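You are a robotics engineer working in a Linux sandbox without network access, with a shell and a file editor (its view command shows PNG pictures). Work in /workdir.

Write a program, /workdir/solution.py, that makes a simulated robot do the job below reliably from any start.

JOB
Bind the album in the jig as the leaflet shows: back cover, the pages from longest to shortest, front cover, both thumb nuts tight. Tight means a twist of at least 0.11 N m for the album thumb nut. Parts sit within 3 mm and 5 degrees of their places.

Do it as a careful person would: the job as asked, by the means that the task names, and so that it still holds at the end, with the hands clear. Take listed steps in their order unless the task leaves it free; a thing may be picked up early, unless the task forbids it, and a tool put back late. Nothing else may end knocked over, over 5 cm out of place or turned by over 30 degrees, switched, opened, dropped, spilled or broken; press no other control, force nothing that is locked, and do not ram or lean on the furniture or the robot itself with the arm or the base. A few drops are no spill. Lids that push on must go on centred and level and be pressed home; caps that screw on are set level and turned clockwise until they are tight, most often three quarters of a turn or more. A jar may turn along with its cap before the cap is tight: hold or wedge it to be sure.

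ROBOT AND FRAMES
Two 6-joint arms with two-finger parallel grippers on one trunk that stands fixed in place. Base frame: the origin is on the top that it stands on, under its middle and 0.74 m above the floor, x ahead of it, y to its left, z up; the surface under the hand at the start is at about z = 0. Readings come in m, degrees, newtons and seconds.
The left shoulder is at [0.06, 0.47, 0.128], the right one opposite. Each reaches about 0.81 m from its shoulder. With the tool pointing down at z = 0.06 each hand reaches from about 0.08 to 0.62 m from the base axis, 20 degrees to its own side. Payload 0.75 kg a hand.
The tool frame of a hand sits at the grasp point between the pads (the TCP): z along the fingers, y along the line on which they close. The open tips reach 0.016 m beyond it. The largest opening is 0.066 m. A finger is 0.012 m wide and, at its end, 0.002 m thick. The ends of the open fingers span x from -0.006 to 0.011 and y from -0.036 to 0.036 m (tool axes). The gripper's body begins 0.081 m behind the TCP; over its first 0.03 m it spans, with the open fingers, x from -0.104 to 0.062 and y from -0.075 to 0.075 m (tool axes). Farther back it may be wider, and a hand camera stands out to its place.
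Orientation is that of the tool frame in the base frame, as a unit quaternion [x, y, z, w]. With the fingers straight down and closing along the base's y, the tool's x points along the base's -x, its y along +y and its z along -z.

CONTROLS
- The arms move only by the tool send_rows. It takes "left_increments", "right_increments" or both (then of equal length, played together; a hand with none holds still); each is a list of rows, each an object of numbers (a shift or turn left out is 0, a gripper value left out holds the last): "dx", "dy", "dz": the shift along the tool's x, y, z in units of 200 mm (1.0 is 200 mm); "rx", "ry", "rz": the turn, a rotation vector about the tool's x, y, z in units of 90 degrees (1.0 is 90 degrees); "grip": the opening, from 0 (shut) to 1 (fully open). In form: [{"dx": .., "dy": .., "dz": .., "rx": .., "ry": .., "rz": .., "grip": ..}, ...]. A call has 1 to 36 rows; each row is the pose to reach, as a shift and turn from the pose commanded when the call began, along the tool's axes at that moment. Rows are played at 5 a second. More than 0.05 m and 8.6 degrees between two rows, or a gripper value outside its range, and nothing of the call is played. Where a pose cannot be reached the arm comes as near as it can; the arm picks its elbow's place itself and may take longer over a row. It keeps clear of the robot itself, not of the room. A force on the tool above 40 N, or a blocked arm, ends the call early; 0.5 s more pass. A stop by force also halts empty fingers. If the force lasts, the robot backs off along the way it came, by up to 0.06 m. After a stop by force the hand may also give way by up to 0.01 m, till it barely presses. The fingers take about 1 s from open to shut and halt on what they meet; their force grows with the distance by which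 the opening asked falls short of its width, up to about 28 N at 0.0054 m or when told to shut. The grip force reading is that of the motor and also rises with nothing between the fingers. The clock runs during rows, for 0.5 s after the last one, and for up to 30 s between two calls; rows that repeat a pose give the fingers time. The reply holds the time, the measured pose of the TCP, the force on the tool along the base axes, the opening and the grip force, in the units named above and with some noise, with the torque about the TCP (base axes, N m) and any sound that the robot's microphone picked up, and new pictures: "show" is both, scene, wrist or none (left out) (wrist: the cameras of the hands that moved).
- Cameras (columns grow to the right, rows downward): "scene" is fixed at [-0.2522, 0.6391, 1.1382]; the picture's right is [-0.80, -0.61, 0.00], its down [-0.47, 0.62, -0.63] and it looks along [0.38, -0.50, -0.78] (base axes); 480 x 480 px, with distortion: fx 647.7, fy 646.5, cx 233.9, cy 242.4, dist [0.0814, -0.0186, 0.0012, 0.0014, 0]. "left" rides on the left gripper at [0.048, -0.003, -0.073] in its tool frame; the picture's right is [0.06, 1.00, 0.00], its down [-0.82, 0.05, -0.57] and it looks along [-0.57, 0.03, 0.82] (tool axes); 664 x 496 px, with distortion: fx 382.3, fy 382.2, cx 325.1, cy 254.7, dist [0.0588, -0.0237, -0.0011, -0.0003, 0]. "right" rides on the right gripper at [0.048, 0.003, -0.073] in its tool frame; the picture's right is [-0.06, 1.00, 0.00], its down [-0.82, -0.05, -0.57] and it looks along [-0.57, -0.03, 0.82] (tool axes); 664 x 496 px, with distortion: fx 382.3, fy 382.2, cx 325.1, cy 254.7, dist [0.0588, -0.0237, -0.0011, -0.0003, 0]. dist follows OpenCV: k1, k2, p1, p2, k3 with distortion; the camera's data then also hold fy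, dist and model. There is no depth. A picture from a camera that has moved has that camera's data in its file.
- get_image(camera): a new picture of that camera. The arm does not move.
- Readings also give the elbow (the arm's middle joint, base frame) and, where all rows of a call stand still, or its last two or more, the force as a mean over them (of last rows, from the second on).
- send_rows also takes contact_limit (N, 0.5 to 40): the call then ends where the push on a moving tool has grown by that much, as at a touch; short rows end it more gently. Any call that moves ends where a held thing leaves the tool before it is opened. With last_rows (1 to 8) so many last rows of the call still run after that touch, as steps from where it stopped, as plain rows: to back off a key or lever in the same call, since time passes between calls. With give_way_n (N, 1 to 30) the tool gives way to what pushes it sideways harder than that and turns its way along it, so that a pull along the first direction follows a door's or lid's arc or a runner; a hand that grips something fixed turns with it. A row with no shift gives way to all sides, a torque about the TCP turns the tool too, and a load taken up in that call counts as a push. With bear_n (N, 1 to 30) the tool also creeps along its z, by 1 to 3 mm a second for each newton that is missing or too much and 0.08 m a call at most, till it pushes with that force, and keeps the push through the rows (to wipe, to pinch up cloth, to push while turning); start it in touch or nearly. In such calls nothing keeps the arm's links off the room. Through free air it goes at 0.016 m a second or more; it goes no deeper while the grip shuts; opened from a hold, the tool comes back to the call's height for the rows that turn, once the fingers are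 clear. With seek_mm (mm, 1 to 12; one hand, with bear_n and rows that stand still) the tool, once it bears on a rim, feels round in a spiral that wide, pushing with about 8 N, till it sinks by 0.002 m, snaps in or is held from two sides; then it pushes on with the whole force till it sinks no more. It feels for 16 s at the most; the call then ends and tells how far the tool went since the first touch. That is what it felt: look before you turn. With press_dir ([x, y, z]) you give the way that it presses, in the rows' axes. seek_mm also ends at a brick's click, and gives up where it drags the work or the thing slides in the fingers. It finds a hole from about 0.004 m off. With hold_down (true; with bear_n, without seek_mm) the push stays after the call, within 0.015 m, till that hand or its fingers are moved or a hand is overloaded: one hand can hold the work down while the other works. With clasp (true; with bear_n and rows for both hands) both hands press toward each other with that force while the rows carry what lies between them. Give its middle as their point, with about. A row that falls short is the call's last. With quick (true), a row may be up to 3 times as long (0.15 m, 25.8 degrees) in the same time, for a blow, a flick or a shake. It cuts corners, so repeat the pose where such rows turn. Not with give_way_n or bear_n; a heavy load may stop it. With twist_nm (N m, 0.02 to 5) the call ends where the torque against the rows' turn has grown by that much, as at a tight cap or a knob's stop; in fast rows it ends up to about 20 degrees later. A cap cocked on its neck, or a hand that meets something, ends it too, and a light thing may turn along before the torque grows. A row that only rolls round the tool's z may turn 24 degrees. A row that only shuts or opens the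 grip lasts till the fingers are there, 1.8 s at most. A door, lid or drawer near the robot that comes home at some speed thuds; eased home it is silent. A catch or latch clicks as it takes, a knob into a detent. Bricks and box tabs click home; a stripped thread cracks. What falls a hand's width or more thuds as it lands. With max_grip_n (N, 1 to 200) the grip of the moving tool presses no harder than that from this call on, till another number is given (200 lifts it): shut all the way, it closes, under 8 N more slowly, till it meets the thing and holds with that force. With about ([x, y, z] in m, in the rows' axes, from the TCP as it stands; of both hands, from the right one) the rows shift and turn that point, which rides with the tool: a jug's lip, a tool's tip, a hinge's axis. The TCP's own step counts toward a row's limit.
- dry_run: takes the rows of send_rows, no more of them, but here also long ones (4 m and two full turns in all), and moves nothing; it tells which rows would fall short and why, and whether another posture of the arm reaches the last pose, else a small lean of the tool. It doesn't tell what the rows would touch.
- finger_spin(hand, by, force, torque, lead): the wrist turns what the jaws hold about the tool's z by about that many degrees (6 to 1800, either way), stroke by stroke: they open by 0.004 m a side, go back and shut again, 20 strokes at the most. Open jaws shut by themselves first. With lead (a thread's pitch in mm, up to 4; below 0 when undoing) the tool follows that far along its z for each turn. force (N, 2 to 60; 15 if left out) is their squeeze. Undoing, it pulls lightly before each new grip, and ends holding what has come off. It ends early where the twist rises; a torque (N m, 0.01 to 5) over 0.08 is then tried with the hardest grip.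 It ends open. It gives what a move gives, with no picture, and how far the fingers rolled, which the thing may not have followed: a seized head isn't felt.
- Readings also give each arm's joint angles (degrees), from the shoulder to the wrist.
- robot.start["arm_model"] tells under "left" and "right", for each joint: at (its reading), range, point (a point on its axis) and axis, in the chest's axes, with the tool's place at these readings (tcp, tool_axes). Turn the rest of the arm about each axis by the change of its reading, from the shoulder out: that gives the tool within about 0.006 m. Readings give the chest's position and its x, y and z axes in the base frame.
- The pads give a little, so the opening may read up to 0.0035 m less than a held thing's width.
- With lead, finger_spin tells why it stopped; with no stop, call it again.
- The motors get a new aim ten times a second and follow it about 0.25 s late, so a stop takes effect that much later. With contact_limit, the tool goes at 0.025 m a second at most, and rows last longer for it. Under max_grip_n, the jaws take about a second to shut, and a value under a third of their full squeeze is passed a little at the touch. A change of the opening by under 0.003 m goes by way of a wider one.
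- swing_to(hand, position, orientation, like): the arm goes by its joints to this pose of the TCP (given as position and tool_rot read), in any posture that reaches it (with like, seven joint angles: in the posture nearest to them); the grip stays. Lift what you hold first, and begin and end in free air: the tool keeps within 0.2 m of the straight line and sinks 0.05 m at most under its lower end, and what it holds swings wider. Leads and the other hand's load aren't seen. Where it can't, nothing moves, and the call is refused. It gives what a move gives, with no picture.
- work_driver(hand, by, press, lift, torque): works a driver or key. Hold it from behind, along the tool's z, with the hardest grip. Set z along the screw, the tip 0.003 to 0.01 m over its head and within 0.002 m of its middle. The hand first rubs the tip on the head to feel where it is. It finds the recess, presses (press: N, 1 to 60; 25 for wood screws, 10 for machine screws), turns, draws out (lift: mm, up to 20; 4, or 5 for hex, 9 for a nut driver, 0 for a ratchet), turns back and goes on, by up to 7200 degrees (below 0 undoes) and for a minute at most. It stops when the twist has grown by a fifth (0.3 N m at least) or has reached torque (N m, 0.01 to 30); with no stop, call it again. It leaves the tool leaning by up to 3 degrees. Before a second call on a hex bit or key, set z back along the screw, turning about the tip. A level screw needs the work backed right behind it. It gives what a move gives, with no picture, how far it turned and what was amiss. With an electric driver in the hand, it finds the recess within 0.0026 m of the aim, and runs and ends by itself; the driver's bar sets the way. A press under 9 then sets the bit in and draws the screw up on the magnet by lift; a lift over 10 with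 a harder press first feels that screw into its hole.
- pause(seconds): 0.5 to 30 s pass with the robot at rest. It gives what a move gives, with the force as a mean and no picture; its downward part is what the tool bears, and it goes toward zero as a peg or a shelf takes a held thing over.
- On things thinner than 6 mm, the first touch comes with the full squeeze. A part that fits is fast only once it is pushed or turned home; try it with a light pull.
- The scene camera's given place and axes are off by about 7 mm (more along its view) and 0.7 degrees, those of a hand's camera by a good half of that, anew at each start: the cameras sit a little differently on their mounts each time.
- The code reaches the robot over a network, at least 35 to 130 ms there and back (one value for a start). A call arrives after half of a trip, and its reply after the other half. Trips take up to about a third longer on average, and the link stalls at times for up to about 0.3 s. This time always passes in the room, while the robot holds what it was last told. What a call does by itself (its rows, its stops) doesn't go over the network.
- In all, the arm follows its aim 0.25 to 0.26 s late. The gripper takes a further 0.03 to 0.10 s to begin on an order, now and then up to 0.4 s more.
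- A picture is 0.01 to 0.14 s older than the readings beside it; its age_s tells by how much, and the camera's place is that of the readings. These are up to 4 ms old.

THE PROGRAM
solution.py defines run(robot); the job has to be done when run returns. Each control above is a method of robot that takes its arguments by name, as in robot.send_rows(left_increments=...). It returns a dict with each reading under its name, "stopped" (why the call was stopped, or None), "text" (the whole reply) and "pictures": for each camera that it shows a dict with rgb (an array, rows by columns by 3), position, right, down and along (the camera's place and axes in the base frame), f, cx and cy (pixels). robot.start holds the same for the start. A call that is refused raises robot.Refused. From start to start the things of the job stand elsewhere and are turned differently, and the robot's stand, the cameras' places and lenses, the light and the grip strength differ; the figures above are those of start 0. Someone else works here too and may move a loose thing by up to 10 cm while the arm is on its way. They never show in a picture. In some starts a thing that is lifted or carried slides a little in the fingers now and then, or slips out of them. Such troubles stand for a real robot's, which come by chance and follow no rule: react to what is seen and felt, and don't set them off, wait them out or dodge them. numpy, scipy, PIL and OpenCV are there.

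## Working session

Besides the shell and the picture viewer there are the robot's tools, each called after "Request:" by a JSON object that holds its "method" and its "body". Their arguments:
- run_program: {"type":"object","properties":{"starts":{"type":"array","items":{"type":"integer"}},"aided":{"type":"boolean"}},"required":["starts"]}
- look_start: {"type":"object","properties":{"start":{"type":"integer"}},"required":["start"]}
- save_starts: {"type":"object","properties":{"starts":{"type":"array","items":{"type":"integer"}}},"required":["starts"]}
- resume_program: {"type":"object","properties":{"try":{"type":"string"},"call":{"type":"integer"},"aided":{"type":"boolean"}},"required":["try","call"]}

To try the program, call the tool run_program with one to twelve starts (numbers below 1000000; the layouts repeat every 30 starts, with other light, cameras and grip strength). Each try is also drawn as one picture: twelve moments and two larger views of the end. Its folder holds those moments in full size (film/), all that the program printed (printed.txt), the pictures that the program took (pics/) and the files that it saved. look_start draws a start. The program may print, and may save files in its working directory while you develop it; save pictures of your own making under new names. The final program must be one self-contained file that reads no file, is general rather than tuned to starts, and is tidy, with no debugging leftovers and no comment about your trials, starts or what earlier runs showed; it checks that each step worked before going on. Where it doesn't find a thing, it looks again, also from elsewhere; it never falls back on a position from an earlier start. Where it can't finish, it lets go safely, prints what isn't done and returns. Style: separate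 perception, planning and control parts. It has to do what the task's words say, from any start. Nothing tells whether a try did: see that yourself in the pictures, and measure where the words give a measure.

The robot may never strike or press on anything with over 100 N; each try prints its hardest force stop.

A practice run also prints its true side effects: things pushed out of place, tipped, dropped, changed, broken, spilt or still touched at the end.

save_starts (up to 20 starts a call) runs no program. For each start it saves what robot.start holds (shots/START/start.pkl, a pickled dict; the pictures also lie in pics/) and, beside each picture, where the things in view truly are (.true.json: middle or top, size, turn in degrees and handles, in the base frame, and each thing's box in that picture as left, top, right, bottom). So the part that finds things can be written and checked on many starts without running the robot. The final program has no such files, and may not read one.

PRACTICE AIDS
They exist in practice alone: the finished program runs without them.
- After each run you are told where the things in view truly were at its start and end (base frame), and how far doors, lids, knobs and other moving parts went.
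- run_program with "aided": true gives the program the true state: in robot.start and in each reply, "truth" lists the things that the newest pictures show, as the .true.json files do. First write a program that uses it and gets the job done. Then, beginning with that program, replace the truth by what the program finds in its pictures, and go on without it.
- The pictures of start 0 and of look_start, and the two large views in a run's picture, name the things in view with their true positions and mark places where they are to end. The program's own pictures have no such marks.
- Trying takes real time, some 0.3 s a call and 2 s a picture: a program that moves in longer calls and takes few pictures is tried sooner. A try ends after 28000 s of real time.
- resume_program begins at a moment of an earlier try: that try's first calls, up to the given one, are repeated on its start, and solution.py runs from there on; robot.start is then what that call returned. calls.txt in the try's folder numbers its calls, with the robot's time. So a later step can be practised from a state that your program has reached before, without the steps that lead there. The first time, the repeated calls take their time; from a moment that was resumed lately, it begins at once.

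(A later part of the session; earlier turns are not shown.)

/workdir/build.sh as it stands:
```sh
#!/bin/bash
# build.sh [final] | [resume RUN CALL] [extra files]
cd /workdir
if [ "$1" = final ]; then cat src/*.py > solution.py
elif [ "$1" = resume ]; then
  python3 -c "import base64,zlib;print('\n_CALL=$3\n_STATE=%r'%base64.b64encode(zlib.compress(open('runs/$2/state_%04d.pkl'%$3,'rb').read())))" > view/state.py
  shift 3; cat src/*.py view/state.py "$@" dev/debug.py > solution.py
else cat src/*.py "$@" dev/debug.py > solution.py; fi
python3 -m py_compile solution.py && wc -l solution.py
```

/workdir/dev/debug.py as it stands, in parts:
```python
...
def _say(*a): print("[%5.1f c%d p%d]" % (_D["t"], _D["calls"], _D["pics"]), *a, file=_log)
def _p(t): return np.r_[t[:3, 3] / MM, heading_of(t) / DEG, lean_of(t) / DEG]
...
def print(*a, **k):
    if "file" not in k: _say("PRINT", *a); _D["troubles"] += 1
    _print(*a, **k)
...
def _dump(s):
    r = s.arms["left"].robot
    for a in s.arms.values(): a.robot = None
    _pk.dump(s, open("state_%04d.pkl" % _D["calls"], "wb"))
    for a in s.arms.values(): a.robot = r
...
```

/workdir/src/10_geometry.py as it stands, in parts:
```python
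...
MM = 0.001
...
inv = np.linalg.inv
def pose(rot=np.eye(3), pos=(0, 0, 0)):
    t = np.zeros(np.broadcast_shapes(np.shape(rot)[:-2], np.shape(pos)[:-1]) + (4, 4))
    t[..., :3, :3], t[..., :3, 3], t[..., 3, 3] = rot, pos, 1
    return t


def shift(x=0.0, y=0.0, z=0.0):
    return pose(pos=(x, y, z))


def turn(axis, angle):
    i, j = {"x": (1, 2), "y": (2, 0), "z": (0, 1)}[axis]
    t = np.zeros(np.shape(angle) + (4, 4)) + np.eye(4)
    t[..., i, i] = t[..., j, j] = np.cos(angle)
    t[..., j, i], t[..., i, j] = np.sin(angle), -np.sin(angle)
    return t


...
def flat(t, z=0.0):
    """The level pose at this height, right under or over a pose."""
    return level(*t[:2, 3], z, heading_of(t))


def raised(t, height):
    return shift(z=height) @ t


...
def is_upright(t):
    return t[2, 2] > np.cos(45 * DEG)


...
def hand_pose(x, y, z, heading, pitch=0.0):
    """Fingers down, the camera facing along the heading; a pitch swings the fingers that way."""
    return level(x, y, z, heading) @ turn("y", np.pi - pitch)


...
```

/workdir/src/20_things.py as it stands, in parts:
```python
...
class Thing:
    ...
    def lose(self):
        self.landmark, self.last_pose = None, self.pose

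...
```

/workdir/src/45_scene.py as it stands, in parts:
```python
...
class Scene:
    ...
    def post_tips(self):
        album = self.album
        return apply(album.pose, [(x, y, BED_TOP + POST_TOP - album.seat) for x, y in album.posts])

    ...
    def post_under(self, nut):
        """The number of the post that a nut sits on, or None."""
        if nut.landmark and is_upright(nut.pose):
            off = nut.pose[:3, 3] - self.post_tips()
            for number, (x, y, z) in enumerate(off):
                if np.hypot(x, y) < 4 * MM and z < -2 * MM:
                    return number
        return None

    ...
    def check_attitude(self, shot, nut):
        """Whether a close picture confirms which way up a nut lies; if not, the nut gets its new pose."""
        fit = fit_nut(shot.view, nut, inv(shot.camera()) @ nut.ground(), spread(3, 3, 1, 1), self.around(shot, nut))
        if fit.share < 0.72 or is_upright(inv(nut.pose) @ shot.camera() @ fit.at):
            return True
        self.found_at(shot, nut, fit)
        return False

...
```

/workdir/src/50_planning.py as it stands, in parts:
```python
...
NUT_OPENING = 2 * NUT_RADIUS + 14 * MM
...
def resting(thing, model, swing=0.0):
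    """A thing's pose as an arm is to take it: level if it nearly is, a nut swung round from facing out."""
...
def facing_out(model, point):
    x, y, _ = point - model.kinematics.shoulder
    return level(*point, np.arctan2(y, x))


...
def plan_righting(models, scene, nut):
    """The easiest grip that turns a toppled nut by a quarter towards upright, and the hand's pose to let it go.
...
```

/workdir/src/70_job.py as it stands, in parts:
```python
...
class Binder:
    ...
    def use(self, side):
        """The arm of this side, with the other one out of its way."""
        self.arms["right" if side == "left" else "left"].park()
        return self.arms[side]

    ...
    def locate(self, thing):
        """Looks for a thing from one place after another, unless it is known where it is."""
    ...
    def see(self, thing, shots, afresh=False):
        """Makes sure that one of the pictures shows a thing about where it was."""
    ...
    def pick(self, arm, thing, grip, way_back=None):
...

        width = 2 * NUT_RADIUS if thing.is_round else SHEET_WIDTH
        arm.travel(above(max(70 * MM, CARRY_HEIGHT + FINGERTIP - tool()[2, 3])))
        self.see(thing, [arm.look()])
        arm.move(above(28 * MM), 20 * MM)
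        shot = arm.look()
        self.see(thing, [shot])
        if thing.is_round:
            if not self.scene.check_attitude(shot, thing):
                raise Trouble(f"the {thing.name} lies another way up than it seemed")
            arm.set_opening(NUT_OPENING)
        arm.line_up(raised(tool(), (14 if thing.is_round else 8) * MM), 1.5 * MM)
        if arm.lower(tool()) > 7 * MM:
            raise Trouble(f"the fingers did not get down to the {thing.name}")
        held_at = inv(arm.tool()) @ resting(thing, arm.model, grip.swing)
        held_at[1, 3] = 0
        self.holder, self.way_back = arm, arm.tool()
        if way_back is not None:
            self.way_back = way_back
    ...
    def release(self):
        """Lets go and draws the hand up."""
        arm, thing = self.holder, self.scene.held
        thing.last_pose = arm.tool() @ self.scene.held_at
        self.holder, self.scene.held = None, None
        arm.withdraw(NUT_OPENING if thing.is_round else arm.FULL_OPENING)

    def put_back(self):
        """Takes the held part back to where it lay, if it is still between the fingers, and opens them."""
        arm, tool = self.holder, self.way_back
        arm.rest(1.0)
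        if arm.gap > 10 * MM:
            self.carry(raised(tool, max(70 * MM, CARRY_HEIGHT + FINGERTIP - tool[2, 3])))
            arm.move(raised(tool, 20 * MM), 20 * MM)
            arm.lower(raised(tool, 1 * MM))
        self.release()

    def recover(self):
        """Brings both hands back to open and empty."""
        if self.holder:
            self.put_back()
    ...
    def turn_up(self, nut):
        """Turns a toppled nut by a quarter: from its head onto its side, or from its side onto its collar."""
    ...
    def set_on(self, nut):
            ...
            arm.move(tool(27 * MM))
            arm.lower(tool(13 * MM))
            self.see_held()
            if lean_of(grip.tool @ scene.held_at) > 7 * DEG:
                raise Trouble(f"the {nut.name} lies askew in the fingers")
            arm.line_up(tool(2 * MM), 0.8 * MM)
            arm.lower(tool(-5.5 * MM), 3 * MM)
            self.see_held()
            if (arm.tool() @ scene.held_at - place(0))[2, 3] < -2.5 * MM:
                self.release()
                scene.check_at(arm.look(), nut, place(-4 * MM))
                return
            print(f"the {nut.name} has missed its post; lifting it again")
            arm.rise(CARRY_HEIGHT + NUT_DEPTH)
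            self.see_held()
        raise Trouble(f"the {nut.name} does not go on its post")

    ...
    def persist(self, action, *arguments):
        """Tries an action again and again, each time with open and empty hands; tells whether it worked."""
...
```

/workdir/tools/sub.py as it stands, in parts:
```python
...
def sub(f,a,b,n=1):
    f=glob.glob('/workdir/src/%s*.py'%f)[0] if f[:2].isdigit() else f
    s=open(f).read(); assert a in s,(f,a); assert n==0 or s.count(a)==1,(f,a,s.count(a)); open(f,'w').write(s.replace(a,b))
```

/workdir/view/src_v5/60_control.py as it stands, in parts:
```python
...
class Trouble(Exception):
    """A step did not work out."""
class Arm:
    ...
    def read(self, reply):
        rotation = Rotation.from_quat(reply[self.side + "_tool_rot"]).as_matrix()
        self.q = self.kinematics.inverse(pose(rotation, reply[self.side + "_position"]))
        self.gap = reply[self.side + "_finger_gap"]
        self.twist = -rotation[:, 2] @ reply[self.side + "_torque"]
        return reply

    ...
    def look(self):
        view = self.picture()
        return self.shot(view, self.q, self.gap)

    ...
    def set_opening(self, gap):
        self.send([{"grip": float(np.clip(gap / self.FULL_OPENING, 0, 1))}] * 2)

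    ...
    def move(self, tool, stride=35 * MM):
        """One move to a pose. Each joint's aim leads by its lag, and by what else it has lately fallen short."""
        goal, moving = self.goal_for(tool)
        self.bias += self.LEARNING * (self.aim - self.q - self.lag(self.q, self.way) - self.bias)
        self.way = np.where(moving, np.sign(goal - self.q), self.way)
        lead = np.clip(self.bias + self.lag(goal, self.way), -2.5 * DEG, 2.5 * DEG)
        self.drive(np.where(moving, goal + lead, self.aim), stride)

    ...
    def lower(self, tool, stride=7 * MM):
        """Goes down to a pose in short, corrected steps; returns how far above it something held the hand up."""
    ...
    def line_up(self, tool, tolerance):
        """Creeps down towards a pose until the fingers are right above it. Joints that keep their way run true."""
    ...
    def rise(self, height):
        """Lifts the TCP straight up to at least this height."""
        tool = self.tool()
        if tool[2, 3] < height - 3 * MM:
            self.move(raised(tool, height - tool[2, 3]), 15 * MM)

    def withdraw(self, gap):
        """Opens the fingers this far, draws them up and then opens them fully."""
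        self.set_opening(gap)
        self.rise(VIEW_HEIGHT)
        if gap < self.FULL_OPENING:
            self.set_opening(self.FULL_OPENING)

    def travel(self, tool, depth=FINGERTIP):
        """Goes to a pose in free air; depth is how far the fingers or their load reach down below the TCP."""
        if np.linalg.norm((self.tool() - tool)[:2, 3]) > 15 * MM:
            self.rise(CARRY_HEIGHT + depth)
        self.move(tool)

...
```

```bash
cd /workdir && for f in runs/03[23]_start*/log.txt; do awk -v f=$(echo $f | cut -d/ -f2) '/lowered, left/{l=$NF} /move . to/{m=$0} /held True/{h=$0} /fit (first|second) thumb nut/{fit=$0} /check_at/{ if (fit ~ /nut/ && prev ~ /nut/) {split(fit,a,"d \\["); split(a[2],b,"]"); print f, "left", l, "check d", b[1]} } /missed/{print f, "MISSED left", l} {prev=$0}' $f; done
```

```text
032_start61 left 1.4 check d  0.9   0.52  1.51  0.7  -0.69 -0.02
032_start61 left 1.4 check d  0.46  1.03  2.1  -0.03  0.34 -0.01
032_start61 left -0.1 check d  0.38  1.14  2.35 -0.09  0.19 -0.07
032_start61 left -0.1 check d  0.2   0.66  1.74 -0.2   0.04  0.06
032_start61 left -0.1 check d  0.56  0.05  1.27 -0.19 -0.35  0.02
032_start61 left -0.1 check d  0.59  0.55  0.64 -0.04 -0.74 -0.1 
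032_start61 left -0.1 check d  0.24  0.28 -0.73 -0.29 -0.19  0.05
032_start61 left -2.2 check d  0.33  0.42 -0.65 -0.48 -0.41 -0.02
032_start61 left 0.1 check d  0.42  0.5  -0.72 -0.4  -0.36 -0.01
032_start61 left 0.1 check d  0.22  0.7  -1.26 -0.85 -0.63 -0.03
032_start61 left 0.1 check d  0.26  0.47 -1.86 -0.92 -0.78 -0.03
032_start61 left 0.1 check d  0.43  0.57 -2.99 -1.52 -0.01 -0.1 
032_start61 left 1.8 check d  0.42  0.    0.4   0.66 -0.02  0.  
032_start61 left 1.8 check d -0.35 -0.11  2.13  0.24  0.48  0.04
032_start61 left 0.1 check d -0.03 -0.13  2.58 -0.64 -0.37 -0.06
032_start61 left 0.1 check d -0.77 -1.    1.83 -0.23 -0.34 -0.07
032_start61 left 0.1 check d -0.26 -1.2   1.24 -0.84 -0.34 -0.08
032_start61 left 0.1 check d -0.03 -0.92  0.53 -0.86 -0.72 -0.1 
032_start61 left 0.1 check d -0.39 -0.59 -0.58 -0.11 -0.27  0.02
032_start61 left -0.2 check d -0.3  -0.94 -0.46 -1.45 -0.38 -0.05
032_start61 left -0.2 check d -0.69 -0.91 -1.16 -1.23 -0.55 -0.08
032_start61 left -0.2 check d -0.8  -0.84 -1.49 -1.6  -0.65 -0.03
032_start61 left -0.2 check d -0.64 -0.76 -2.83 -1.29 -0.09  0.08
032_start62 left 1.8 check d -0.18  0.06  0.8  -0.26 -0.43 -0.11
032_start62 left 1.8 check d -0.04  0.26  3.07  0.31 -0.47  0.09
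032_start62 left 0.6 check d  0.01  0.04  3.18  0.1  -0.39 -0.04
032_start62 left 0.6 check d  0.62 -0.18  2.44  0.03 -0.31 -0.01
032_start62 left -0.5 check d  0.55  0.07  2.41  0.23 -0.36  0.03
032_start62 left 0.6 check d  0.59  0.07  2.4   0.38 -0.23 -0.02
032_start62 left 0.6 check d  0.29 -0.14  1.66 -0.03 -0.29  0.02
032_start62 left 0.6 check d  0.29  0.23  0.55  0.33 -0.28 -0.02
032_start62 left 0.6 check d  0.63 -0.18  0.16  0.2  -0.9  -0.08
032_start62 left 0.6 check d  0.31 -0.21 -0.95  0.15 -0.5  -0.02
032_start62 left 0.1 check d  0.36 -0.28 -0.79 -0.17 -0.55 -0.06
032_start62 left 0.1 check d  0.13 -0.52 -1.68 -0.18 -0.84 -0.11
032_start62 left 0.1 check d  0.38 -0.24 -2.74  0.37 -0.99 -0.08
032_start62 left 1.4 check d -0.9  -0.08  1.54  0.26 -0.41 -0.03
032_start62 left 1.4 check d -0.47  0.76  3.19  0.34 -0.96 -0.08
032_start62 left 0.3 check d -0.21  0.59  3.38  0.37 -1.17 -0.06
032_start62 left 0.3 check d -0.66  0.4   2.06  0.62 -0.27 -0.09
032_start62 left 0.3 check d -0.61  0.06  1.27  0.2  -0.47  0.01
032_start62 left 0.3 check d -0.36  0.03  1.02 -0.02 -1.29 -0.06
032_start62 left 0.3 check d -0.38  0.15  0.01  0.09 -1.16 -0.08
032_start62 left 0.3 check d -0.45  0.2   0.02 -0.36 -0.49 -0.04
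032_start62 left 0.3 check d -0.42  0.77 -0.59  0.03 -1.03  0.03
032_start62 left 0.3 check d -0.52  0.48 -1.6   0.33 -1.   -0.03
032_start62 left 0.3 check d -0.51  0.63 -2.78 -0.01 -0.75 -0.08
032_start62 left 0.5 check d -0.4   0.38 -2.65 -0.35 -0.63 -0.11
032_start63 left 0.5 check d -0.15 -0.16 -0.16  0.03 -0.65  0.17
032_start63 left 0.5 check d  0.85  0.11  2.96  0.64 -0.62  0.13
032_start63 left -0.1 check d  0.95  0.29  2.58  0.78 -0.33 -0.07
032_start63 left -0.1 check d  1.54 -0.05  1.78  0.91 -0.38  0.09
032_start63 left -0.1 check d  1.83 -0.07  0.87  0.98 -0.45  0.  
032_start64 left 1.3 check d -0.31  0.72  0.23 -0.26 -0.27  0.01
032_start64 left 1.3 check d -0.22  0.18  3.09  0.33 -0.5   0.06
032_start64 left -0.0 check d -0.13  0.21  3.26  0.36 -0.13  0.01
032_start64 left -0.0 check d  0.63 -0.09  2.45  0.03 -0.53  0.04
032_start64 left -0.0 check d  0.42 -0.04  1.57  0.2  -0.02  0.07
032_start64 left -0.0 check d  0.31 -0.07  0.79  0.06 -0.35  0.06
032_start64 left -0.0 check d -0.28  0.1  -0.28  0.32 -0.07  0.08
032_start64 left -1.2 check d -0.04 -0.06 -0.13  0.21 -0.35  0.05
032_start64 left -1.2 check d  0.45 -0.23 -0.94 -0.05 -0.21  0.05
032_start64 left -1.2 check d -0.1   0.33 -1.93  0.13 -0.08  0.05
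032_start64 left -1.2 check d  0.16  0.86 -2.7   0.12 -0.18  0.03
032_start64 left 0.8 check d  0.16  0.89 -2.3  -0.03 -0.13  0.04
032_start64 left 1.0 check d  0.57 -0.96  0.01 -1.1  -0.1   0.03
032_start64 left 1.0 check d -0.07 -0.37  2.95  0.2  -0.02  0.07
032_start64 left -0.4 check d  0.02 -0.25  3.31  0.44 -0.28 -0.1 
032_start64 left -0.4 check d  0.21 -0.17  1.93  0.71  0.32 -0.1 
032_start64 left -0.4 check d  0.1  -0.1   1.18  0.5  -0.55  0.05
032_start64 left 0.2 check d  0.09 -0.28  1.28  0.35  0.11 -0.07
032_start64 left 0.2 check d  0.17 -0.59  0.41  0.06  0.05 -0.1 
032_start64 left 0.2 check d  0.13 -0.3  -0.51  0.62  0.39 -0.18
032_start64 left 0.2 check d  0.36 -0.45 -1.22  0.26  0.09 -0.18
032_start64 left -0.6 check d  0.04 -0.27 -1.01  0.23  0.13 -0.04
032_start64 left -0.6 check d  0.2  -0.61 -2.13  0.39 -0.06 -0.13
032_start64 left -0.6 check d  0.29  0.08 -2.83  0.17 -0.14 -0.14
032_start65 left 0.5 check d  0.08 -0.29 -0.81 -0.76 -0.97 -0.03
032_start65 left 0.5 check d -0.11 -0.26  1.38 -0.26  0.52 -0.  
032_start65 left 0.9 check d  0.2  -0.27  1.55 -0.24  0.3   0.01
032_start65 left 0.3 check d  0.23 -0.04  1.69 -0.06  0.02 -0.01
032_start65 left 0.4 check d  0.22  0.07  2.08  0.03 -0.15 -0.17
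032_start65 left 0.4 check d  0.18  0.15  1.61 -0.3  -0.56 -0.18
032_start65 left 0.4 check d  0.21 -0.1  -0.03  0.24  0.3  -0.03
032_start66 left 1.6 check d -0.42 -0.49  0.48 -0.28  0.03  0.12
032_start66 left 1.6 check d -0.   -0.29  3.01 -0.29  0.04  0.1 
032_start66 left 0.9 check d -0.19 -0.12  3.02 -0.39  0.12 -0.1 
032_start66 left 0.9 check d -1.07 -0.3   2.22 -0.38 -0.19 -0.01
032_start66 left 0.5 check d -0.97 -0.31  2.22 -0.28  0.11 -0.02
032_start66 left 0.5 check d -0.55  0.2   1.58 -0.69 -0.33 -0.1 
032_start66 left 0.5 check d -0.04 -0.25  0.73 -0.92 -0.21 -0.05
032_start66 left 0.5 check d -0.25 -0.3  -0.04 -0.85 -0.51 -0.02
032_start66 left 0.0 check d -0.49 -0.32 -0.05 -0.81 -0.19 -0.05
032_start66 left 0.0 check d  0.12 -0.27 -0.84 -0.88 -0.3  -0.11
032_start66 left 0.0 check d -0.09  0.1  -1.89 -1.08  0.23 -0.08
032_start66 left 0.0 check d -0.25 -0.12 -2.57 -1.    0.48 -0.16
032_start66 left 1.5 check d  0.08 -0.49  0.2   0.21 -1.06 -0.08
032_start66 left 1.5 check d -0.44  0.25  2.83  0.07 -0.21 -0.  
032_start66 left 1.0 check d -0.32 -0.07  3.13 -0.87 -0.24 -0.01
032_start66 left 1.0 check d -0.45 -0.81  2.38 -1.06 -0.59  0.13
032_start66 left 1.0 check d -0.77 -0.77  1.25 -0.93 -0.35 -0.04
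032_start66 left -1.3 check d -0.47 -0.7   1.41 -1.03 -0.54  0.01
032_start66 left -1.3 check d -0.3  -0.65  0.58 -1.37 -0.49  0.02
032_start66 left -1.3 check d -0.75 -0.59 -0.42 -1.12 -0.23  0.05
032_start66 left -1.3 check d -0.3  -0.49 -1.24 -0.83 -0.62 -0.05
032_start66 left -1.9 check d -0.71 -0.49 -1.16 -1.05  0.17  0.09
032_start66 left -1.9 check d -0.69 -0.41 -2.03 -1.18  0.28  0.08
032_start67 left 2.8 check d  0.1   0.6   0.32 -0.23 -0.08  0.07
032_start67 left 2.8 check d -0.07  0.26  2.83 -0.21  0.52  0.04
032_start67 left 0.7 check d  0.61  0.77  2.84 -0.1  -0.27 -0.05
032_start67 left 0.7 check d  0.71  0.78  2.11 -0.07 -0.5   0.02
032_start67 left 0.7 check d  1.1   0.69  1.29 -0.28 -0.65 -0.09
032_start67 left 0.7 check d  1.02  0.67  0.78 -1.13 -0.21  0.03
032_start67 left 0.7 check d  1.21  0.63 -0.24 -1.27 -0.01  0.05
032_start67 left -0.3 check d  1.31  0.65 -0.55 -0.65 -0.32  0.02
032_start67 left -0.3 check d  1.    0.88 -1.22 -0.97 -0.7  -0.13
032_start67 left -0.3 check d  1.44  1.56 -2.16 -1.29 -0.29  0.07
032_start67 left -0.3 check d  1.19  0.61 -3.12 -1.09 -0.37  0.02
032_start67 left 1.4 check d -0.09 -0.08  0.72 -0.85 -0.31  0.02
032_start67 left 1.4 check d -0.14  0.08  2.79  0.41  0.08  0.05
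032_start67 left -0.2 check d -0.08 -0.06  2.9   0.44  0.22  0.03
032_start67 left -0.2 check d  0.4  -0.29  2.05 -0.11 -0.25  0.01
032_start67 left -1.4 check d  0.4  -0.2   2.19  0.3  -0.44  0.02
032_start67 left -0.3 check d  0.26 -0.24  2.3   0.11 -0.17  0.02
032_start67 left -0.9 check d  0.18 -0.06  2.02  0.26 -0.26  0.04
032_start67 left -0.0 check d  0.05 -0.25  2.24  0.01  0.1   0.06
032_start67 left -0.0 check d  0.   -0.04  1.38  0.32  0.22  0.03
032_start67 left -0.0 check d  0.29 -0.21  0.54  0.11 -0.46  0.03
032_start67 left -2.3 check d  0.19 -0.05  0.28  0.25 -0.28  0.05
032_start67 left 0.2 check d -0.02 -0.16  0.49  0.14  0.51  0.05
032_start67 left 0.2 check d  0.3  -0.17 -0.48  0.26  0.3   0.01
032_start67 left 0.2 check d  0.26 -0.35 -1.15  0.08 -0.17 -0.01
032_start67 left 0.2 check d  0.28 -0.2  -2.08  0.21  0.3  -0.02
032_start67 left 0.1 check d  0.2  -0.44 -1.92 -0.18  0.14  0.09
032_start67 left 0.1 check d -0.06  0.51 -2.7  -0.07  0.2   0.03
032_start68 left 1.5 check d -0.12  0.59  1.55  0.7   0.06  0.15
032_start68 left 1.5 check d -0.14  0.42  2.7  -0.09  0.48 -0.05
032_start68 left -2.2 check d 0.05 0.55 2.94 0.15 0.15 0.06
032_start68 left 0.6 check d 0.08 0.31 2.76 0.08 0.11 0.09
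032_start68 left 0.6 check d -0.17 -0.01  2.11  0.17  0.05  0.  
032_start68 left 0.4 check d -0.45  0.08  2.05  0.17  0.06  0.03
032_start68 left 0.4 check d  0.47 -0.1   1.21 -0.2   0.    0.05
032_start68 left 0.4 check d  0.8   0.62  0.43  0.18 -0.31 -0.01
032_start68 left 0.4 check d  0.23 -0.38 -0.36 -0.33 -0.29 -0.04
032_start68 left 0.4 check d -0.49 -0.23 -1.21  0.14 -0.44 -0.02
032_start68 left -3.3 check d -0.36 -0.5  -1.12 -0.58 -0.27  0.05
032_start68 left -3.7 check d -0.01 -0.28 -1.12 -0.23 -0.37 -0.01
032_start68 left 0.2 check d -0.21 -0.32 -1.   -0.27 -0.33  0.02
032_start68 left 0.2 check d -0.11 -0.17 -1.95 -0.04 -0.45 -0.1 
032_start68 left 1.3 check d  0.15 -0.18  0.16 -0.73 -1.01  0.05
032_start68 left 1.3 check d -0.49  0.27  2.57 -0.01  0.22  0.01
032_start68 left 0.1 check d -0.19  0.42  2.95  0.32 -0.3  -0.05
032_start68 left -0.3 check d -0.27  0.54  2.81  0.59  0.2  -0.09
032_start68 left 0.2 check d -0.25  0.51  2.47  0.48 -0.21 -0.07
032_start68 left 0.2 check d -0.1   0.49  2.95  0.35 -0.44  0.07
032_start68 left -1.8 check d -0.2   0.47  3.25  0.51  0.15 -0.1 
032_start68 left 0.4 check d -0.18  0.44  2.96  0.46 -0.2  -0.03
032_start69 left 1.8 check d  0.34 -0.39  0.8  -0.73 -0.01  0.02
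032_start69 left 1.8 check d -0.13 -0.36  3.18 -0.22  0.03 -0.07
032_start69 left 0.2 check d -0.18 -0.38  3.31 -0.1  -0.38 -0.14
032_start69 left 0.2 check d -0.39 -0.69  2.51 -0.23 -0.53 -0.07
032_start69 left 0.2 check d -0.19 -0.6   1.69  0.12 -0.7  -0.11
032_start69 left 0.2 check d -0.53 -0.79  0.61 -0.13 -0.47 -0.2 
032_start69 left 0.2 check d -0.15 -0.9   0.03 -0.5  -0.77  0.01
032_start69 left 0.1 check d -0.12 -0.94  0.23 -0.71 -0.91 -0.12
032_start69 left 0.1 check d  0.02 -0.79 -0.7  -0.56 -0.94 -0.12
032_start69 left 0.1 check d -0.31 -0.75 -1.62 -0.63 -0.48  0.2 
032_start69 left 0.1 check d -0.16 -0.71 -2.71 -0.23 -0.69  0.2 
032_start69 left 1.6 check d  0.19 -0.43 -0.13  0.34  0.12  0.12
032_start69 left 1.6 check d -0.51  0.35  2.96  0.23  0.23  0.  
032_start69 left -0.4 check d -0.35 -0.27  3.11 -0.96  0.16  0.07
032_start69 left -0.4 check d -0.15 -1.19  2.37 -0.86 -0.19  0.05
032_start69 left -0.4 check d -0.24 -0.86  1.52 -0.62 -0.33  0.14
032_start69 left -0.4 check d -0.29 -0.87  0.65 -1.03  0.23  0.05
032_start69 left -0.4 check d -0.2  -0.69 -0.08 -0.52 -0.4   0.09
032_start69 left 0.3 check d -0.38 -0.51 -0.04 -0.69 -0.22  0.06
032_start69 left 0.3 check d -0.3   0.41 -0.86 -1.11 -0.55  0.04
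032_start69 left 0.3 check d  0.2  -0.68 -1.43 -0.99 -0.55  0.08
032_start69 left 0.3 check d -0.18 -0.84 -2.5  -0.8   0.08  0.11
032_start69 left 0.6 check d  0.01 -0.71 -1.96 -0.87 -0.25  0.14
032_start70 left 1.9 check d -0.42 -0.05  0.95 -1.4   0.35  0.14
032_start70 left 1.9 check d -0.37 -0.01  2.88 -0.14  0.87  0.08
032_start70 left -0.0 check d  0.05 -0.18  3.   -0.51  0.01  0.02
032_start70 left -0.0 check d -0.4   0.33  2.28 -0.25 -0.1  -0.06
032_start70 left -0.0 check d -0.12  0.12  1.22 -0.79 -0.02 -0.09
032_start70 left -0.0 check d  0.14 -0.34  0.29 -0.5   0.4  -0.07
032_start70 left 0.3 check d  0.49 -0.3   0.24 -0.31  0.24 -0.12
032_start70 left 0.3 check d  0.49 -0.28 -0.48 -0.5  -0.04  0.08
032_start70 left 0.3 check d  0.92 -0.47 -1.31 -0.23 -0.11  0.09
032_start70 left 0.3 check d  0.67 -0.34 -2.13 -0.59 -0.17  0.04
032_start70 left 0.3 check d  0.81 -0.33 -2.57 -0.63 -0.58  0.05
032_start70 left 1.2 check d -0.42  0.49  0.53 -0.16 -0.56  0.06
032_start70 left 1.2 check d  0.09  0.61  2.88  0.53 -0.02 -0.13
032_start70 left -0.2 check d -0.03  0.75  2.83  0.76  0.12 -0.06
032_start70 left -0.2 check d  0.23  0.27  2.18  0.21 -0.01  0.12
032_start70 left -0.2 check d -0.45  0.51  1.27  0.23  0.08  0.01
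032_start70 left -1.5 check d -0.36  0.06  1.66 -0.21 -0.08 -0.11
032_start70 left -1.5 check d -0.1  -0.06  0.41 -0.14  0.18 -0.11
032_start70 left -1.5 check d -0.41  0.16 -0.42 -0.24 -0.14 -0.04
032_start70 left -1.4 check d -0.39  0.03 -0.18 -0.13 -0.2  -0.18
032_start70 left -1.4 check d  0.17 -0.65 -1.34 -0.21  0.09 -0.11
032_start70 left -1.4 check d  0.14 -0.28 -2.08 -0.02 -0.3  -0.16
032_start70 left -1.4 check d  0.34 -0.26 -2.67 -0.02 -0.61 -0.12
032_start78 left 1.4 check d -0.05 -0.25  0.72 -0.79  0.6  -0.01
032_start78 left 1.4 check d  0.86  0.19  3.02  0.33 -0.77  0.02
032_start78 left -0.7 check d  1.28  0.3   3.44  0.41 -1.18  0.04
032_start78 left -0.7 check d  2.79 -0.24  2.4   0.44 -0.82  0.04
032_start78 left 0.8 check d  2.47 -0.34  2.48 -0.08 -0.86  0.04
032_start78 left 0.8 check d  2.35  0.04  1.59  0.03 -0.82  0.04
032_start78 left 0.8 check d  2.73 -0.43  0.99 -0.19 -0.96 -0.05
032_start78 left 0.8 check d  1.67  0.04 -0.22  0.12 -0.45 -0.04
032_start78 left -0.2 check d  2.14  0.35  0.06  0.55 -1.27 -0.01
032_start78 left -0.2 check d  2.02  0.13 -0.48 -0.2  -1.36  0.02
032_start78 left 0.4 check d  1.97  0.01 -0.63 -0.27 -1.17  0.06
032_start78 left 0.4 check d  2.36  0.26 -1.27 -0.05 -1.4   0.01
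032_start78 left 0.4 check d  2.22  0.08 -2.28  0.17 -1.21  0.04
032_start78 left 0.1 check d  2.42 -0.09 -2.1  -0.01 -1.37  0.04
032_start78 left 0.8 check d -0.7  -0.16  1.03 -0.44 -0.63  0.04
032_start78 left 0.8 check d -0.24  0.74  3.08  0.14 -0.68 -0.04
032_start78 left 0.9 check d -0.35  0.22  3.02 -0.52  0.26 -0.07
032_start78 left 0.9 check d -0.14  0.41  2.18 -0.2   0.04 -0.09
032_start78 left 0.9 check d -0.48  0.1   1.45 -0.07 -0.02 -0.04
032_start78 left 0.9 check d  0.85 -0.4   0.42  0.22 -0.13 -0.1 
032_start78 left 0.9 check d  0.64 -0.33 -0.21 -0.   -0.35 -0.04
032_start78 left 1.0 check d  0.63 -0.47 -0.21 -0.03 -0.54 -0.12
032_start78 left 1.0 check d  0.22 -0.47 -1.2   0.17 -0.32 -0.09
032_start78 left 1.0 check d  0.21 -0.15 -2.17  0.23 -0.04 -0.12
032_start78 left 1.0 check d -0.46 -0.11 -2.7   0.04  0.03  0.01
032_start86 left 1.0 check d  0.23  0.73  0.12  0.16 -0.09  0.02
032_start86 left 1.0 check d -0.08  0.42  3.05  0.27 -0.42 -0.06
032_start86 left 0.0 check d  0.42  0.03  3.49 -0.63 -0.95 -0.03
032_start86 left 0.0 check d  0.99 -0.24  2.45 -0.21 -0.9   0.02
032_start86 left 0.6 check d  0.54 -0.21  2.39 -0.09 -0.37 -0.07
032_start86 left 0.6 check d  0.4   0.47  1.34 -0.08 -0.27 -0.04
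032_start86 left 0.6 check d  0.94 -0.18  0.92  0.04 -1.32 -0.07
032_start86 left 0.6 check d  0.84  0.54 -0.1   0.42 -0.97 -0.08
032_start86 left 0.6 check d  0.91  0.62 -0.88  0.04 -0.92 -0.09
032_start86 left -1.7 check d  0.76  0.55 -1.05  0.1  -0.99 -0.07
032_start86 left -1.7 check d  1.    0.39 -1.89  0.65 -1.23  0.  
032_start86 left -1.7 check d  0.36  0.81 -2.47  0.61 -1.34 -0.06
032_start86 left 2.1 check d -0.42 -0.47  0.85 -0.34 -1.01  0.05
032_start86 left 2.1 check d -0.02  0.17  2.94  0.64 -0.81  0.13
032_start86 left 0.3 check d  0.02  0.29  3.08  0.53 -0.46  0.01
033_start71 left 1.0 check d  0.19 -0.14  0.79 -1.06 -0.28 -0.  
033_start71 left 1.0 check d  0.27 -0.43  0.09  0.33  0.27  0.05
033_start72 left 1.5 check d  1.3  -0.05 -0.67 -0.61 -0.47 -0.03
033_start72 left 1.2 check d  0.6  -0.15  0.32 -0.28  0.11  0.02
033_start73 left 1.9 check d -0.56 -0.32  0.07  0.59 -0.33  0.03
033_start73 left 1.5 check d  0.61 -0.08  0.73 -0.21 -0.22  0.05
033_start74 left 2.1 check d -0.22  0.36  0.86 -0.4  -0.18  0.09
033_start74 left 1.0 check d -0.5  -0.17  0.11 -0.73 -0.1   0.03
033_start75 left 1.1 check d -0.86  0.06  1.81  0.44 -0.37  0.04
033_start75 left 0.8 check d  0.43 -0.23  0.07  0.12 -0.35 -0.04
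033_start76 left 0.7 check d  0.74 -0.09 -0.15 -0.99 -0.89 -0.03
033_start76 left 0.9 check d -0.22  0.54  0.23 -0.88 -0.36  0.03
033_start77 left 1.1 check d -0.16 -0.52  1.15 -0.71 -1.2   0.04
033_start77 left 1.2 check d -0.5  -0.41 -0.03 -0.27 -0.38  0.05
033_start80 left 1.5 check d -0.44 -1.06  0.22 -0.5  -0.1   0.14
033_start80 left 0.2 check d  0.13  0.34 -0.57 -0.5  -0.47 -0.1 
033_start81 left 0.4 check d  0.49  0.17 -0.21  1.   -1.01 -0.03
033_start82 left 1.4 check d -0.12 -0.15  0.47 -1.6  -0.42  0.06
033_start82 MISSED left 3.6
033_start82 left 0.6 check d  0.47  0.11 -0.2  -0.53 -0.05 -0.09
033_start83 left 1.4 check d -0.38  0.38  0.04  0.07 -0.33 -0.07
033_start83 left 1.1 check d  0.74 -0.33  1.47  0.02 -0.72 -0.07
033_start84 left 0.8 check d  0.7   0.03 -0.13  0.75 -1.11  0.04
033_start84 left 1.7 check d -0.31 -0.46  1.6  -0.04 -0.9  -0.06
```

```bash
cd /workdir && grep -n -B32 -A32 "missed" runs/033_start82/log.txt | cut -c1-190
```

```text
811-[821.3 c575 p96]   opening l 0 -> 0.0201 31.6
812-[822.7 c576 p96]   move l to [127.68 142.86  47.29 101.77   0.18] err [ 0.36  0.15  0.73 -0.12 -0.09  0.11] F [0.1, -2.2, -3.1]
813-[823.7 c578 p97]     fit second thumb nut 0.89 48/22 d [ 1.68  0.11 -0.71  0.32 -1.6   0.  ] sd [0.3  0.19 0.4  0.74 0.56 2.  ]
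814-[823.7 c578 p97]   held True [  0.14  -0.03 -22.36   0.18   1.72  -0.13]
815-[825.8 c579 p97]   move l to [128.04 142.81 102.66 101.66   0.27] err [-0.85  1.76 -1.42  0.24  0.03  0.1 ] F [-0.3, -1.8, -3.2]
816-[828.2 c580 p97]   move l to [211.23 -46.8  107.54 106.03   0.  ] err [-1.99 -0.52  1.14 -0.03 -0.23  0.8 ] F [-4.1, 13.2, -3.0]
817-[829.2 c582 p98]     fit second thumb nut 0.83 50/22 d [-0.38  0.05 -3.21  0.13  2.93 -0.  ] sd [0.35 0.17 0.42 0.7  0.54 2.  ]
818-[829.2 c582 p98]   held True [  1.07  -0.02 -25.55   0.31  -1.2   -0.12]
819-[829.2 c582 p98]   posts [ 0.67  0.4   0.57 -0.27]
820-[829.2 c582 p98]     fit front cover 0.99 99/100 d [-0.16  0.11  0.1   0.41 -0.29  0.04] sd [0.06 0.14 0.49 0.68 0.26 0.11]
821-[829.2 c582 p98]     fit post 0.87 13/15 d [-0.27  0.38 -0.   -0.   -0.   -0.  ] sd [0.13 0.12 0.1  0.1  0.1  0.1 ]
822-[829.2 c582 p98]   noticed [('front cover', array([220.15, -68.04,  44.69, -32.04,   0.01]))] misfits [1.3]
823-[829.2 c582 p98]   album [220.12 -67.93  44.81 -32.     0.5 ]
824-[830.9 c583 p98]   move l to [205.27 -35.56 109.75 106.04   0.  ] err [ 1.19 -2.32  1.42  0.35  0.07 -0.15] F [3.6, -14.6, 0.9]
825-[831.9 c584 p98]   move l to [205.27 -35.56 106.03 106.04   0.  ] err [ 0.57  0.01  1.14  0.35  0.06 -0.38] F [5.0, -14.8, 0.5]
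826-[832.9 c585 p98]   move l to [205.27 -35.56 101.46 106.04   0.  ] err [ 0.66 -0.37  1.4   0.37 -0.09 -0.11] F [3.0, -13.0, -0.1]
827-[833.9 c586 p98]   move l to [205.27 -35.56  99.31 106.04   0.  ] err [ 0.75 -0.36  2.35  0.4  -0.25 -0.11] F [3.0, -13.3, 0.7]
828-[835.4 c587 p98]   move l to [205.27 -35.56  95.75 106.04   0.  ] err [ 0.32  1.17 -3.08  0.38 -0.09 -0.08] F [0.7, -4.0, 3.5]
829-[835.4 c587 p98]   lowered, left -3.1
830-[836.5 c589 p99]     fit second thumb nut 0.90 57/22 d [-0.11 -0.02  0.03 -0.1   0.34  0.02] sd [0.36 0.14 0.42 0.6  0.55 2.  ]
831-[836.5 c589 p99]   held True [  1.11  -0.05 -25.52   0.21  -1.54  -0.1 ]
832-[837.7 c590 p99]   move l to [205.32 -35.66  89.72 106.04   0.  ] err [ 0.66 -0.02 -1.95  0.38 -0.09 -0.07] F [-0.8, 2.0, 0.2]
833-[837.7 c590 p99]   lowered, left -1.9
834-[838.7 c591 p99]   move l to [205.32 -35.66  85.14 106.04   0.  ] err [-1.24 -0.01  1.42  0.84  0.13 -0.07] F [-2.5, 7.2, -1.1]
835-[839.7 c592 p99]   move l to [205.32 -35.66  84.23 106.04   0.  ] err [ 0.75 -0.9  -0.66  0.33 -0.34 -0.05] F [0.1, -3.5, 1.9]
836-[840.7 c593 p99]   move l to [205.32 -35.66  81.45 106.04   0.  ] err [ 0.65  0.3   0.64  0.43  0.16 -0.06] F [-0.7, 0.1, 2.2]
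837-[841.6 c594 p99]   move l to [205.32 -35.66  79.66 106.04   0.  ] err [ 1.95  0.4   1.26 -0.05  0.1  -0.05] F [-0.2, 2.6, 3.7]
838-[842.6 c595 p99]   move l to [205.32 -35.66  79.07 106.04   0.  ] err [ 1.95  0.2   1.84  0.04  0.03 -0.05] F [1.4, -2.3, 5.2]
839-[843.6 c596 p99]   move l to [205.32 -35.66  79.07 106.04   0.  ] err [ 1.95 -0.1   1.75 -0.12  0.01 -0.21] F [2.4, -3.4, 7.2]
840-[843.6 c596 p99]   lowered, left 3.6
841-[844.7 c598 p100]     fit second thumb nut 0.95 63/22 d [ 0.19 -0.08 -0.18 -0.25 -0.32  0.03] sd [0.36 0.15 0.43 0.63 0.56 2.  ]
842-[844.7 c598 p100]   held True [  1.15  -0.08 -25.7   -0.04  -1.22  -0.07]
843:[844.7 c598 p100] PRINT the second thumb nut has missed its post; lifting it again
844-[846.5 c599 p100]   move l to [207.27 -35.96 101.   106.25   0.19] err [-3.22 -0.78  0.87 -0.04 -0.42  0.27] F [1.9, -4.9, -2.6]
845-[847.5 c601 p101]     fit second thumb nut 0.91 53/20 d [-0.31  0.06  0.4   0.24  0.4   0.03] sd [0.37 0.14 0.43 0.59 0.56 2.  ]
846-[847.5 c601 p101]   held True [  1.02  -0.04 -25.3    0.2   -1.63  -0.04]
847-[848.9 c602 p101]   move l to [210.94 -45.41 110.49 106.04   0.  ] err [-3.15  0.08 -1.19 -0.13  0.01  0.49] F [-4.2, 12.4, -2.2]
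848-[850.0 c604 p102]     fit second thumb nut 0.92 55/22 d [ 0.11 -0.07 -0.05 -0.2  -0.27  0.01] sd [0.35 0.14 0.4  0.58 0.54 2.  ]
849-[850.0 c604 p102]   held True [  1.    -0.05 -25.35   0.    -1.36  -0.03]
850-[850.0 c604 p102]   posts [ 0.64  0.15  0.57 -0.27]
851-[850.0 c604 p102]     fit front cover 0.99 95/96 d [-0.2  -0.38  0.28  0.39 -0.34  0.07] sd [0.07 0.14 0.49 0.66 0.26 0.11]
852-[850.0 c604 p102]     fit post 0.87 13/15 d [-0.03 -0.25 -0.    0.01 -0.   -0.  ] sd [0.09 0.09 0.1  0.1  0.1  0.1 ]
853-[850.0 c604 p102]   noticed [('front cover', array([220.05, -68.11,  44.69, -32.04,   0.02]))] misfits [1.63]
854-[850.0 c604 p102]   album [219.8  -68.24  44.98 -31.98   0.52]
855-[851.7 c605 p102]   move l to [205.15 -35.93 109.55 106.01   0.  ] err [ 0.84 -0.54  0.24 -0.1  -0.15  0.08] F [4.8, -14.7, 0.3]
856-[852.6 c606 p102]   move l to [205.15 -35.93 105.04 106.01   0.  ] err [ 0.93 -0.33  1.63 -0.15 -0.4   0.01] F [3.8, -13.0, 1.2]
857-[854.2 c607 p102]   move l to [205.15 -35.93 101.11 106.01   0.  ] err [ 0.41  0.1  -1.23  0.28  0.14 -0.14] F [0.8, -1.3, 1.9]
858-[855.2 c608 p102]   move l to [205.15 -35.93  95.55 106.01   0.  ] err [ 0.81 -0.69  0.54  0.28  0.14 -0.13] F [1.0, -1.3, 2.6]
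859-[855.2 c608 p102]   lowered, left 0.5
860-[856.3 c610 p103]     fit second thumb nut 0.86 51/19 d [-0.04  0.11 -0.18  0.28  0.37  0.03] sd [0.38 0.14 0.44 0.59 0.57 2.  ]
861-[856.3 c610 p103]   held True [  1.13  -0.04 -25.53   0.28  -1.73   0.  ]
862-[857.5 c611 p103]   move l to [205.06 -36.    89.73 106.01   0.  ] err [-0.83  0.61 -1.86  0.75  0.37 -0.11] F [0.9, -5.3, 2.3]
863-[857.5 c611 p103]   lowered, left -1.9
864-[858.5 c612 p103]   move l to [205.06 -36.    86.38 106.01   0.  ] err [ 1.58 -0.09  0.03 -0.11  0.01 -0.26] F [1.6, 0.6, 0.9]
865-[859.5 c613 p103]   move l to [205.06 -36.    84.91 106.01   0.  ] err [ 0.39  0.01  1.5  -0.04  0.1  -0.26] F [1.6, -2.1, 1.0]
866-[860.5 c614 p103]   move l to [205.06 -36.    84.12 106.01   0.  ] err [ 0.09  0.41  0.21 -0.13  0.17 -0.26] F [0.6, -0.7, 2.0]
867-[861.5 c615 p103]   move l to [205.06 -36.    81.96 106.01   0.  ] err [ 0.07  0.53 -1.04 -0.11  0.01  0.17] F [3.2, -6.7, 5.4]
868-[862.4 c616 p103]   move l to [205.06 -36.    79.07 106.01   0.  ] err [ 0.06 -0.57  0.92 -0.07 -0.31  0.17] F [2.4, -7.0, 2.7]
869-[863.4 c617 p103]   move l to [205.06 -36.    77.23 106.01   0.  ] err [ 0.07 -0.67  2.37 -0.23 -0.33  0.17] F [1.5, -2.9, 1.0]
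870-[864.4 c618 p103]   move l to [205.06 -36.    77.23 106.01   0.  ] err [ 0.36 -0.27  1.27 -0.23 -0.33  0.18] F [2.9, -5.1, 3.2]
871-[865.4 c619 p103]   move l to [205.06 -36.    77.23 106.01   0.  ] err [ 0.46 -0.67  0.57 -0.23 -0.33  0.18] F [2.7, -4.7, 3.6]
872-[865.4 c619 p103]   lowered, left 0.6
873-[866.5 c621 p104]     fit second thumb nut 0.97 65/22 d [ 0.33 -0.26  0.48 -0.89 -3.04 -0.  ] sd [0.33 0.15 0.41 0.62 0.58 2.  ]
874-[866.5 c621 p104]   held True [  0.13  -0.17 -25.09  -0.61   1.31   0.  ]
875-[867.9 c622 p104]   opening l 35 -> 0.0354 0.0
```

```bash
cd /workdir && cat tools/sub.py && python3 - <<'EOF'
exec(open('/workdir/tools/sub.py').read())
sub('45','''        """The number of the post that a nut sits on, or None."""
        if nut.landmark and is_upright(nut.pose):
            off = nut.pose[:3, 3] - self.post_tips()
            for number, (x, y, z) in enumerate(off):
                if np.hypot(x, y) < 4 * MM and z < -2 * MM:
''','''        """The number of the post that a nut sits on, or None. So near a post, it can stand nowhere else."""
        if nut.landmark and is_upright(nut.pose):
            off = nut.pose[:3, 3] - self.post_tips()
            for number, (x, y, z) in enumerate(off):
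                if np.hypot(x, y) < 5 * MM and z < 3 * MM:
''')
sub('70','''            if not self.scene.check_attitude(shot, thing):
                raise Trouble(f"the {thing.name} lies another way up than it seemed")
''','''            if not self.scene.check_attitude(shot, thing) or self.scene.post_under(thing) is not None:
                raise Trouble(f"the {thing.name} does not lie as it seemed")
''')
sub('70','''            arm.move(raised(tool, 20 * MM), 20 * MM)
            arm.lower(raised(tool, 1 * MM))
        self.release()
''','''            try:
                arm.move(raised(tool, 20 * MM), 20 * MM)
                arm.lower(raised(tool, 1 * MM))
            except Trouble as trouble:
                print(trouble)
        self.release()
''')
sub('70','''[2, 3] < -2.5 * MM:''','''[2, 3] < -1.8 * MM:''')
EOF
cat > dev/topple.py <<'EOF'


_LIMITS = (1500, 14)
def _topple(b, nut):
    s = b.scene; head = shift(z=9 * MM)
    b.locate(nut)
    side = "left" if nut.pose[1, 3] > 0 else "right"
    arm = b.use(side)
    arm.travel(flat(facing_out(arm.model, nut.pose[:3, 3])) @ hand_pose(-0.02, 0, 0.1, 0)); b.see(nut, [arm.look()])
    home = nut.home; nut.home = None
    nut.landmark.pose = nut.pose @ head @ turn("y", np.pi) @ inv(head)
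    grip, end = plan_righting(b.models, s, nut)
    _say("TOPPLE", nut.name, grip.side, grip.cost)
    arm = b.use(grip.side)
    tool = resting(nut, arm.model, grip.swing) @ grip.tool
    s.sightings = [x for x in s.sightings if x.landmark is not nut.landmark]
    nut.lose(); nut.home = home
    arm.travel(tool @ shift(z=-90 * MM)); arm.set_opening(NUT_OPENING); arm.move(tool @ shift(z=-30 * MM), 20 * MM); arm.line_up(raised(tool, 14 * MM), 1.5 * MM); arm.lower(tool)
    arm.set_opening(0); arm.rise(0.09); arm.move(raised(end, 70 * MM)); arm.move(raised(end, 20 * MM), 20 * MM); arm.lower(raised(end, 1 * MM)); arm.withdraw(NUT_OPENING)
    b.locate(nut); _say("TOPPLED", nut.name, _p(nut.pose), "z axis", nut.pose[:3, 2])
def _right(b, nut):
    b.locate(nut)
    for _ in range(2):
        if not is_upright(nut.pose):
            b.turn_up(nut); _say("TURNED", nut.name, _p(nut.pose), "z axis", nut.pose[:3, 2])
    if not is_upright(nut.pose): raise Trouble("not upright")
def _bind(b):
    b.persist(b.survey); _dump(b)
    b.scene.post_under = lambda nut: None
    for nut, times in zip(b.scene.nuts * 2, (1, 2, 2, 1)):
        if nut.home is None and nut.landmark: nut.home = flat(nut.pose, nut.pose[2, 3])
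        for k in range(times): b.persist(_topple, b, nut)
        _say("RIGHTED" if b.persist(_right, b, nut) else "FAILED")
    b.persist(b.finish)
Binder.bind = _bind
EOF
./build.sh dev/topple.py
```

```text
import glob
def sub(f,a,b,n=1):
    f=glob.glob('/workdir/src/%s*.py'%f)[0] if f[:2].isdigit() else f
    s=open(f).read(); assert a in s,(f,a); assert n==0 or s.count(a)==1,(f,a,s.count(a)); open(f,'w').write(s.replace(a,b))
1956 solution.py
```

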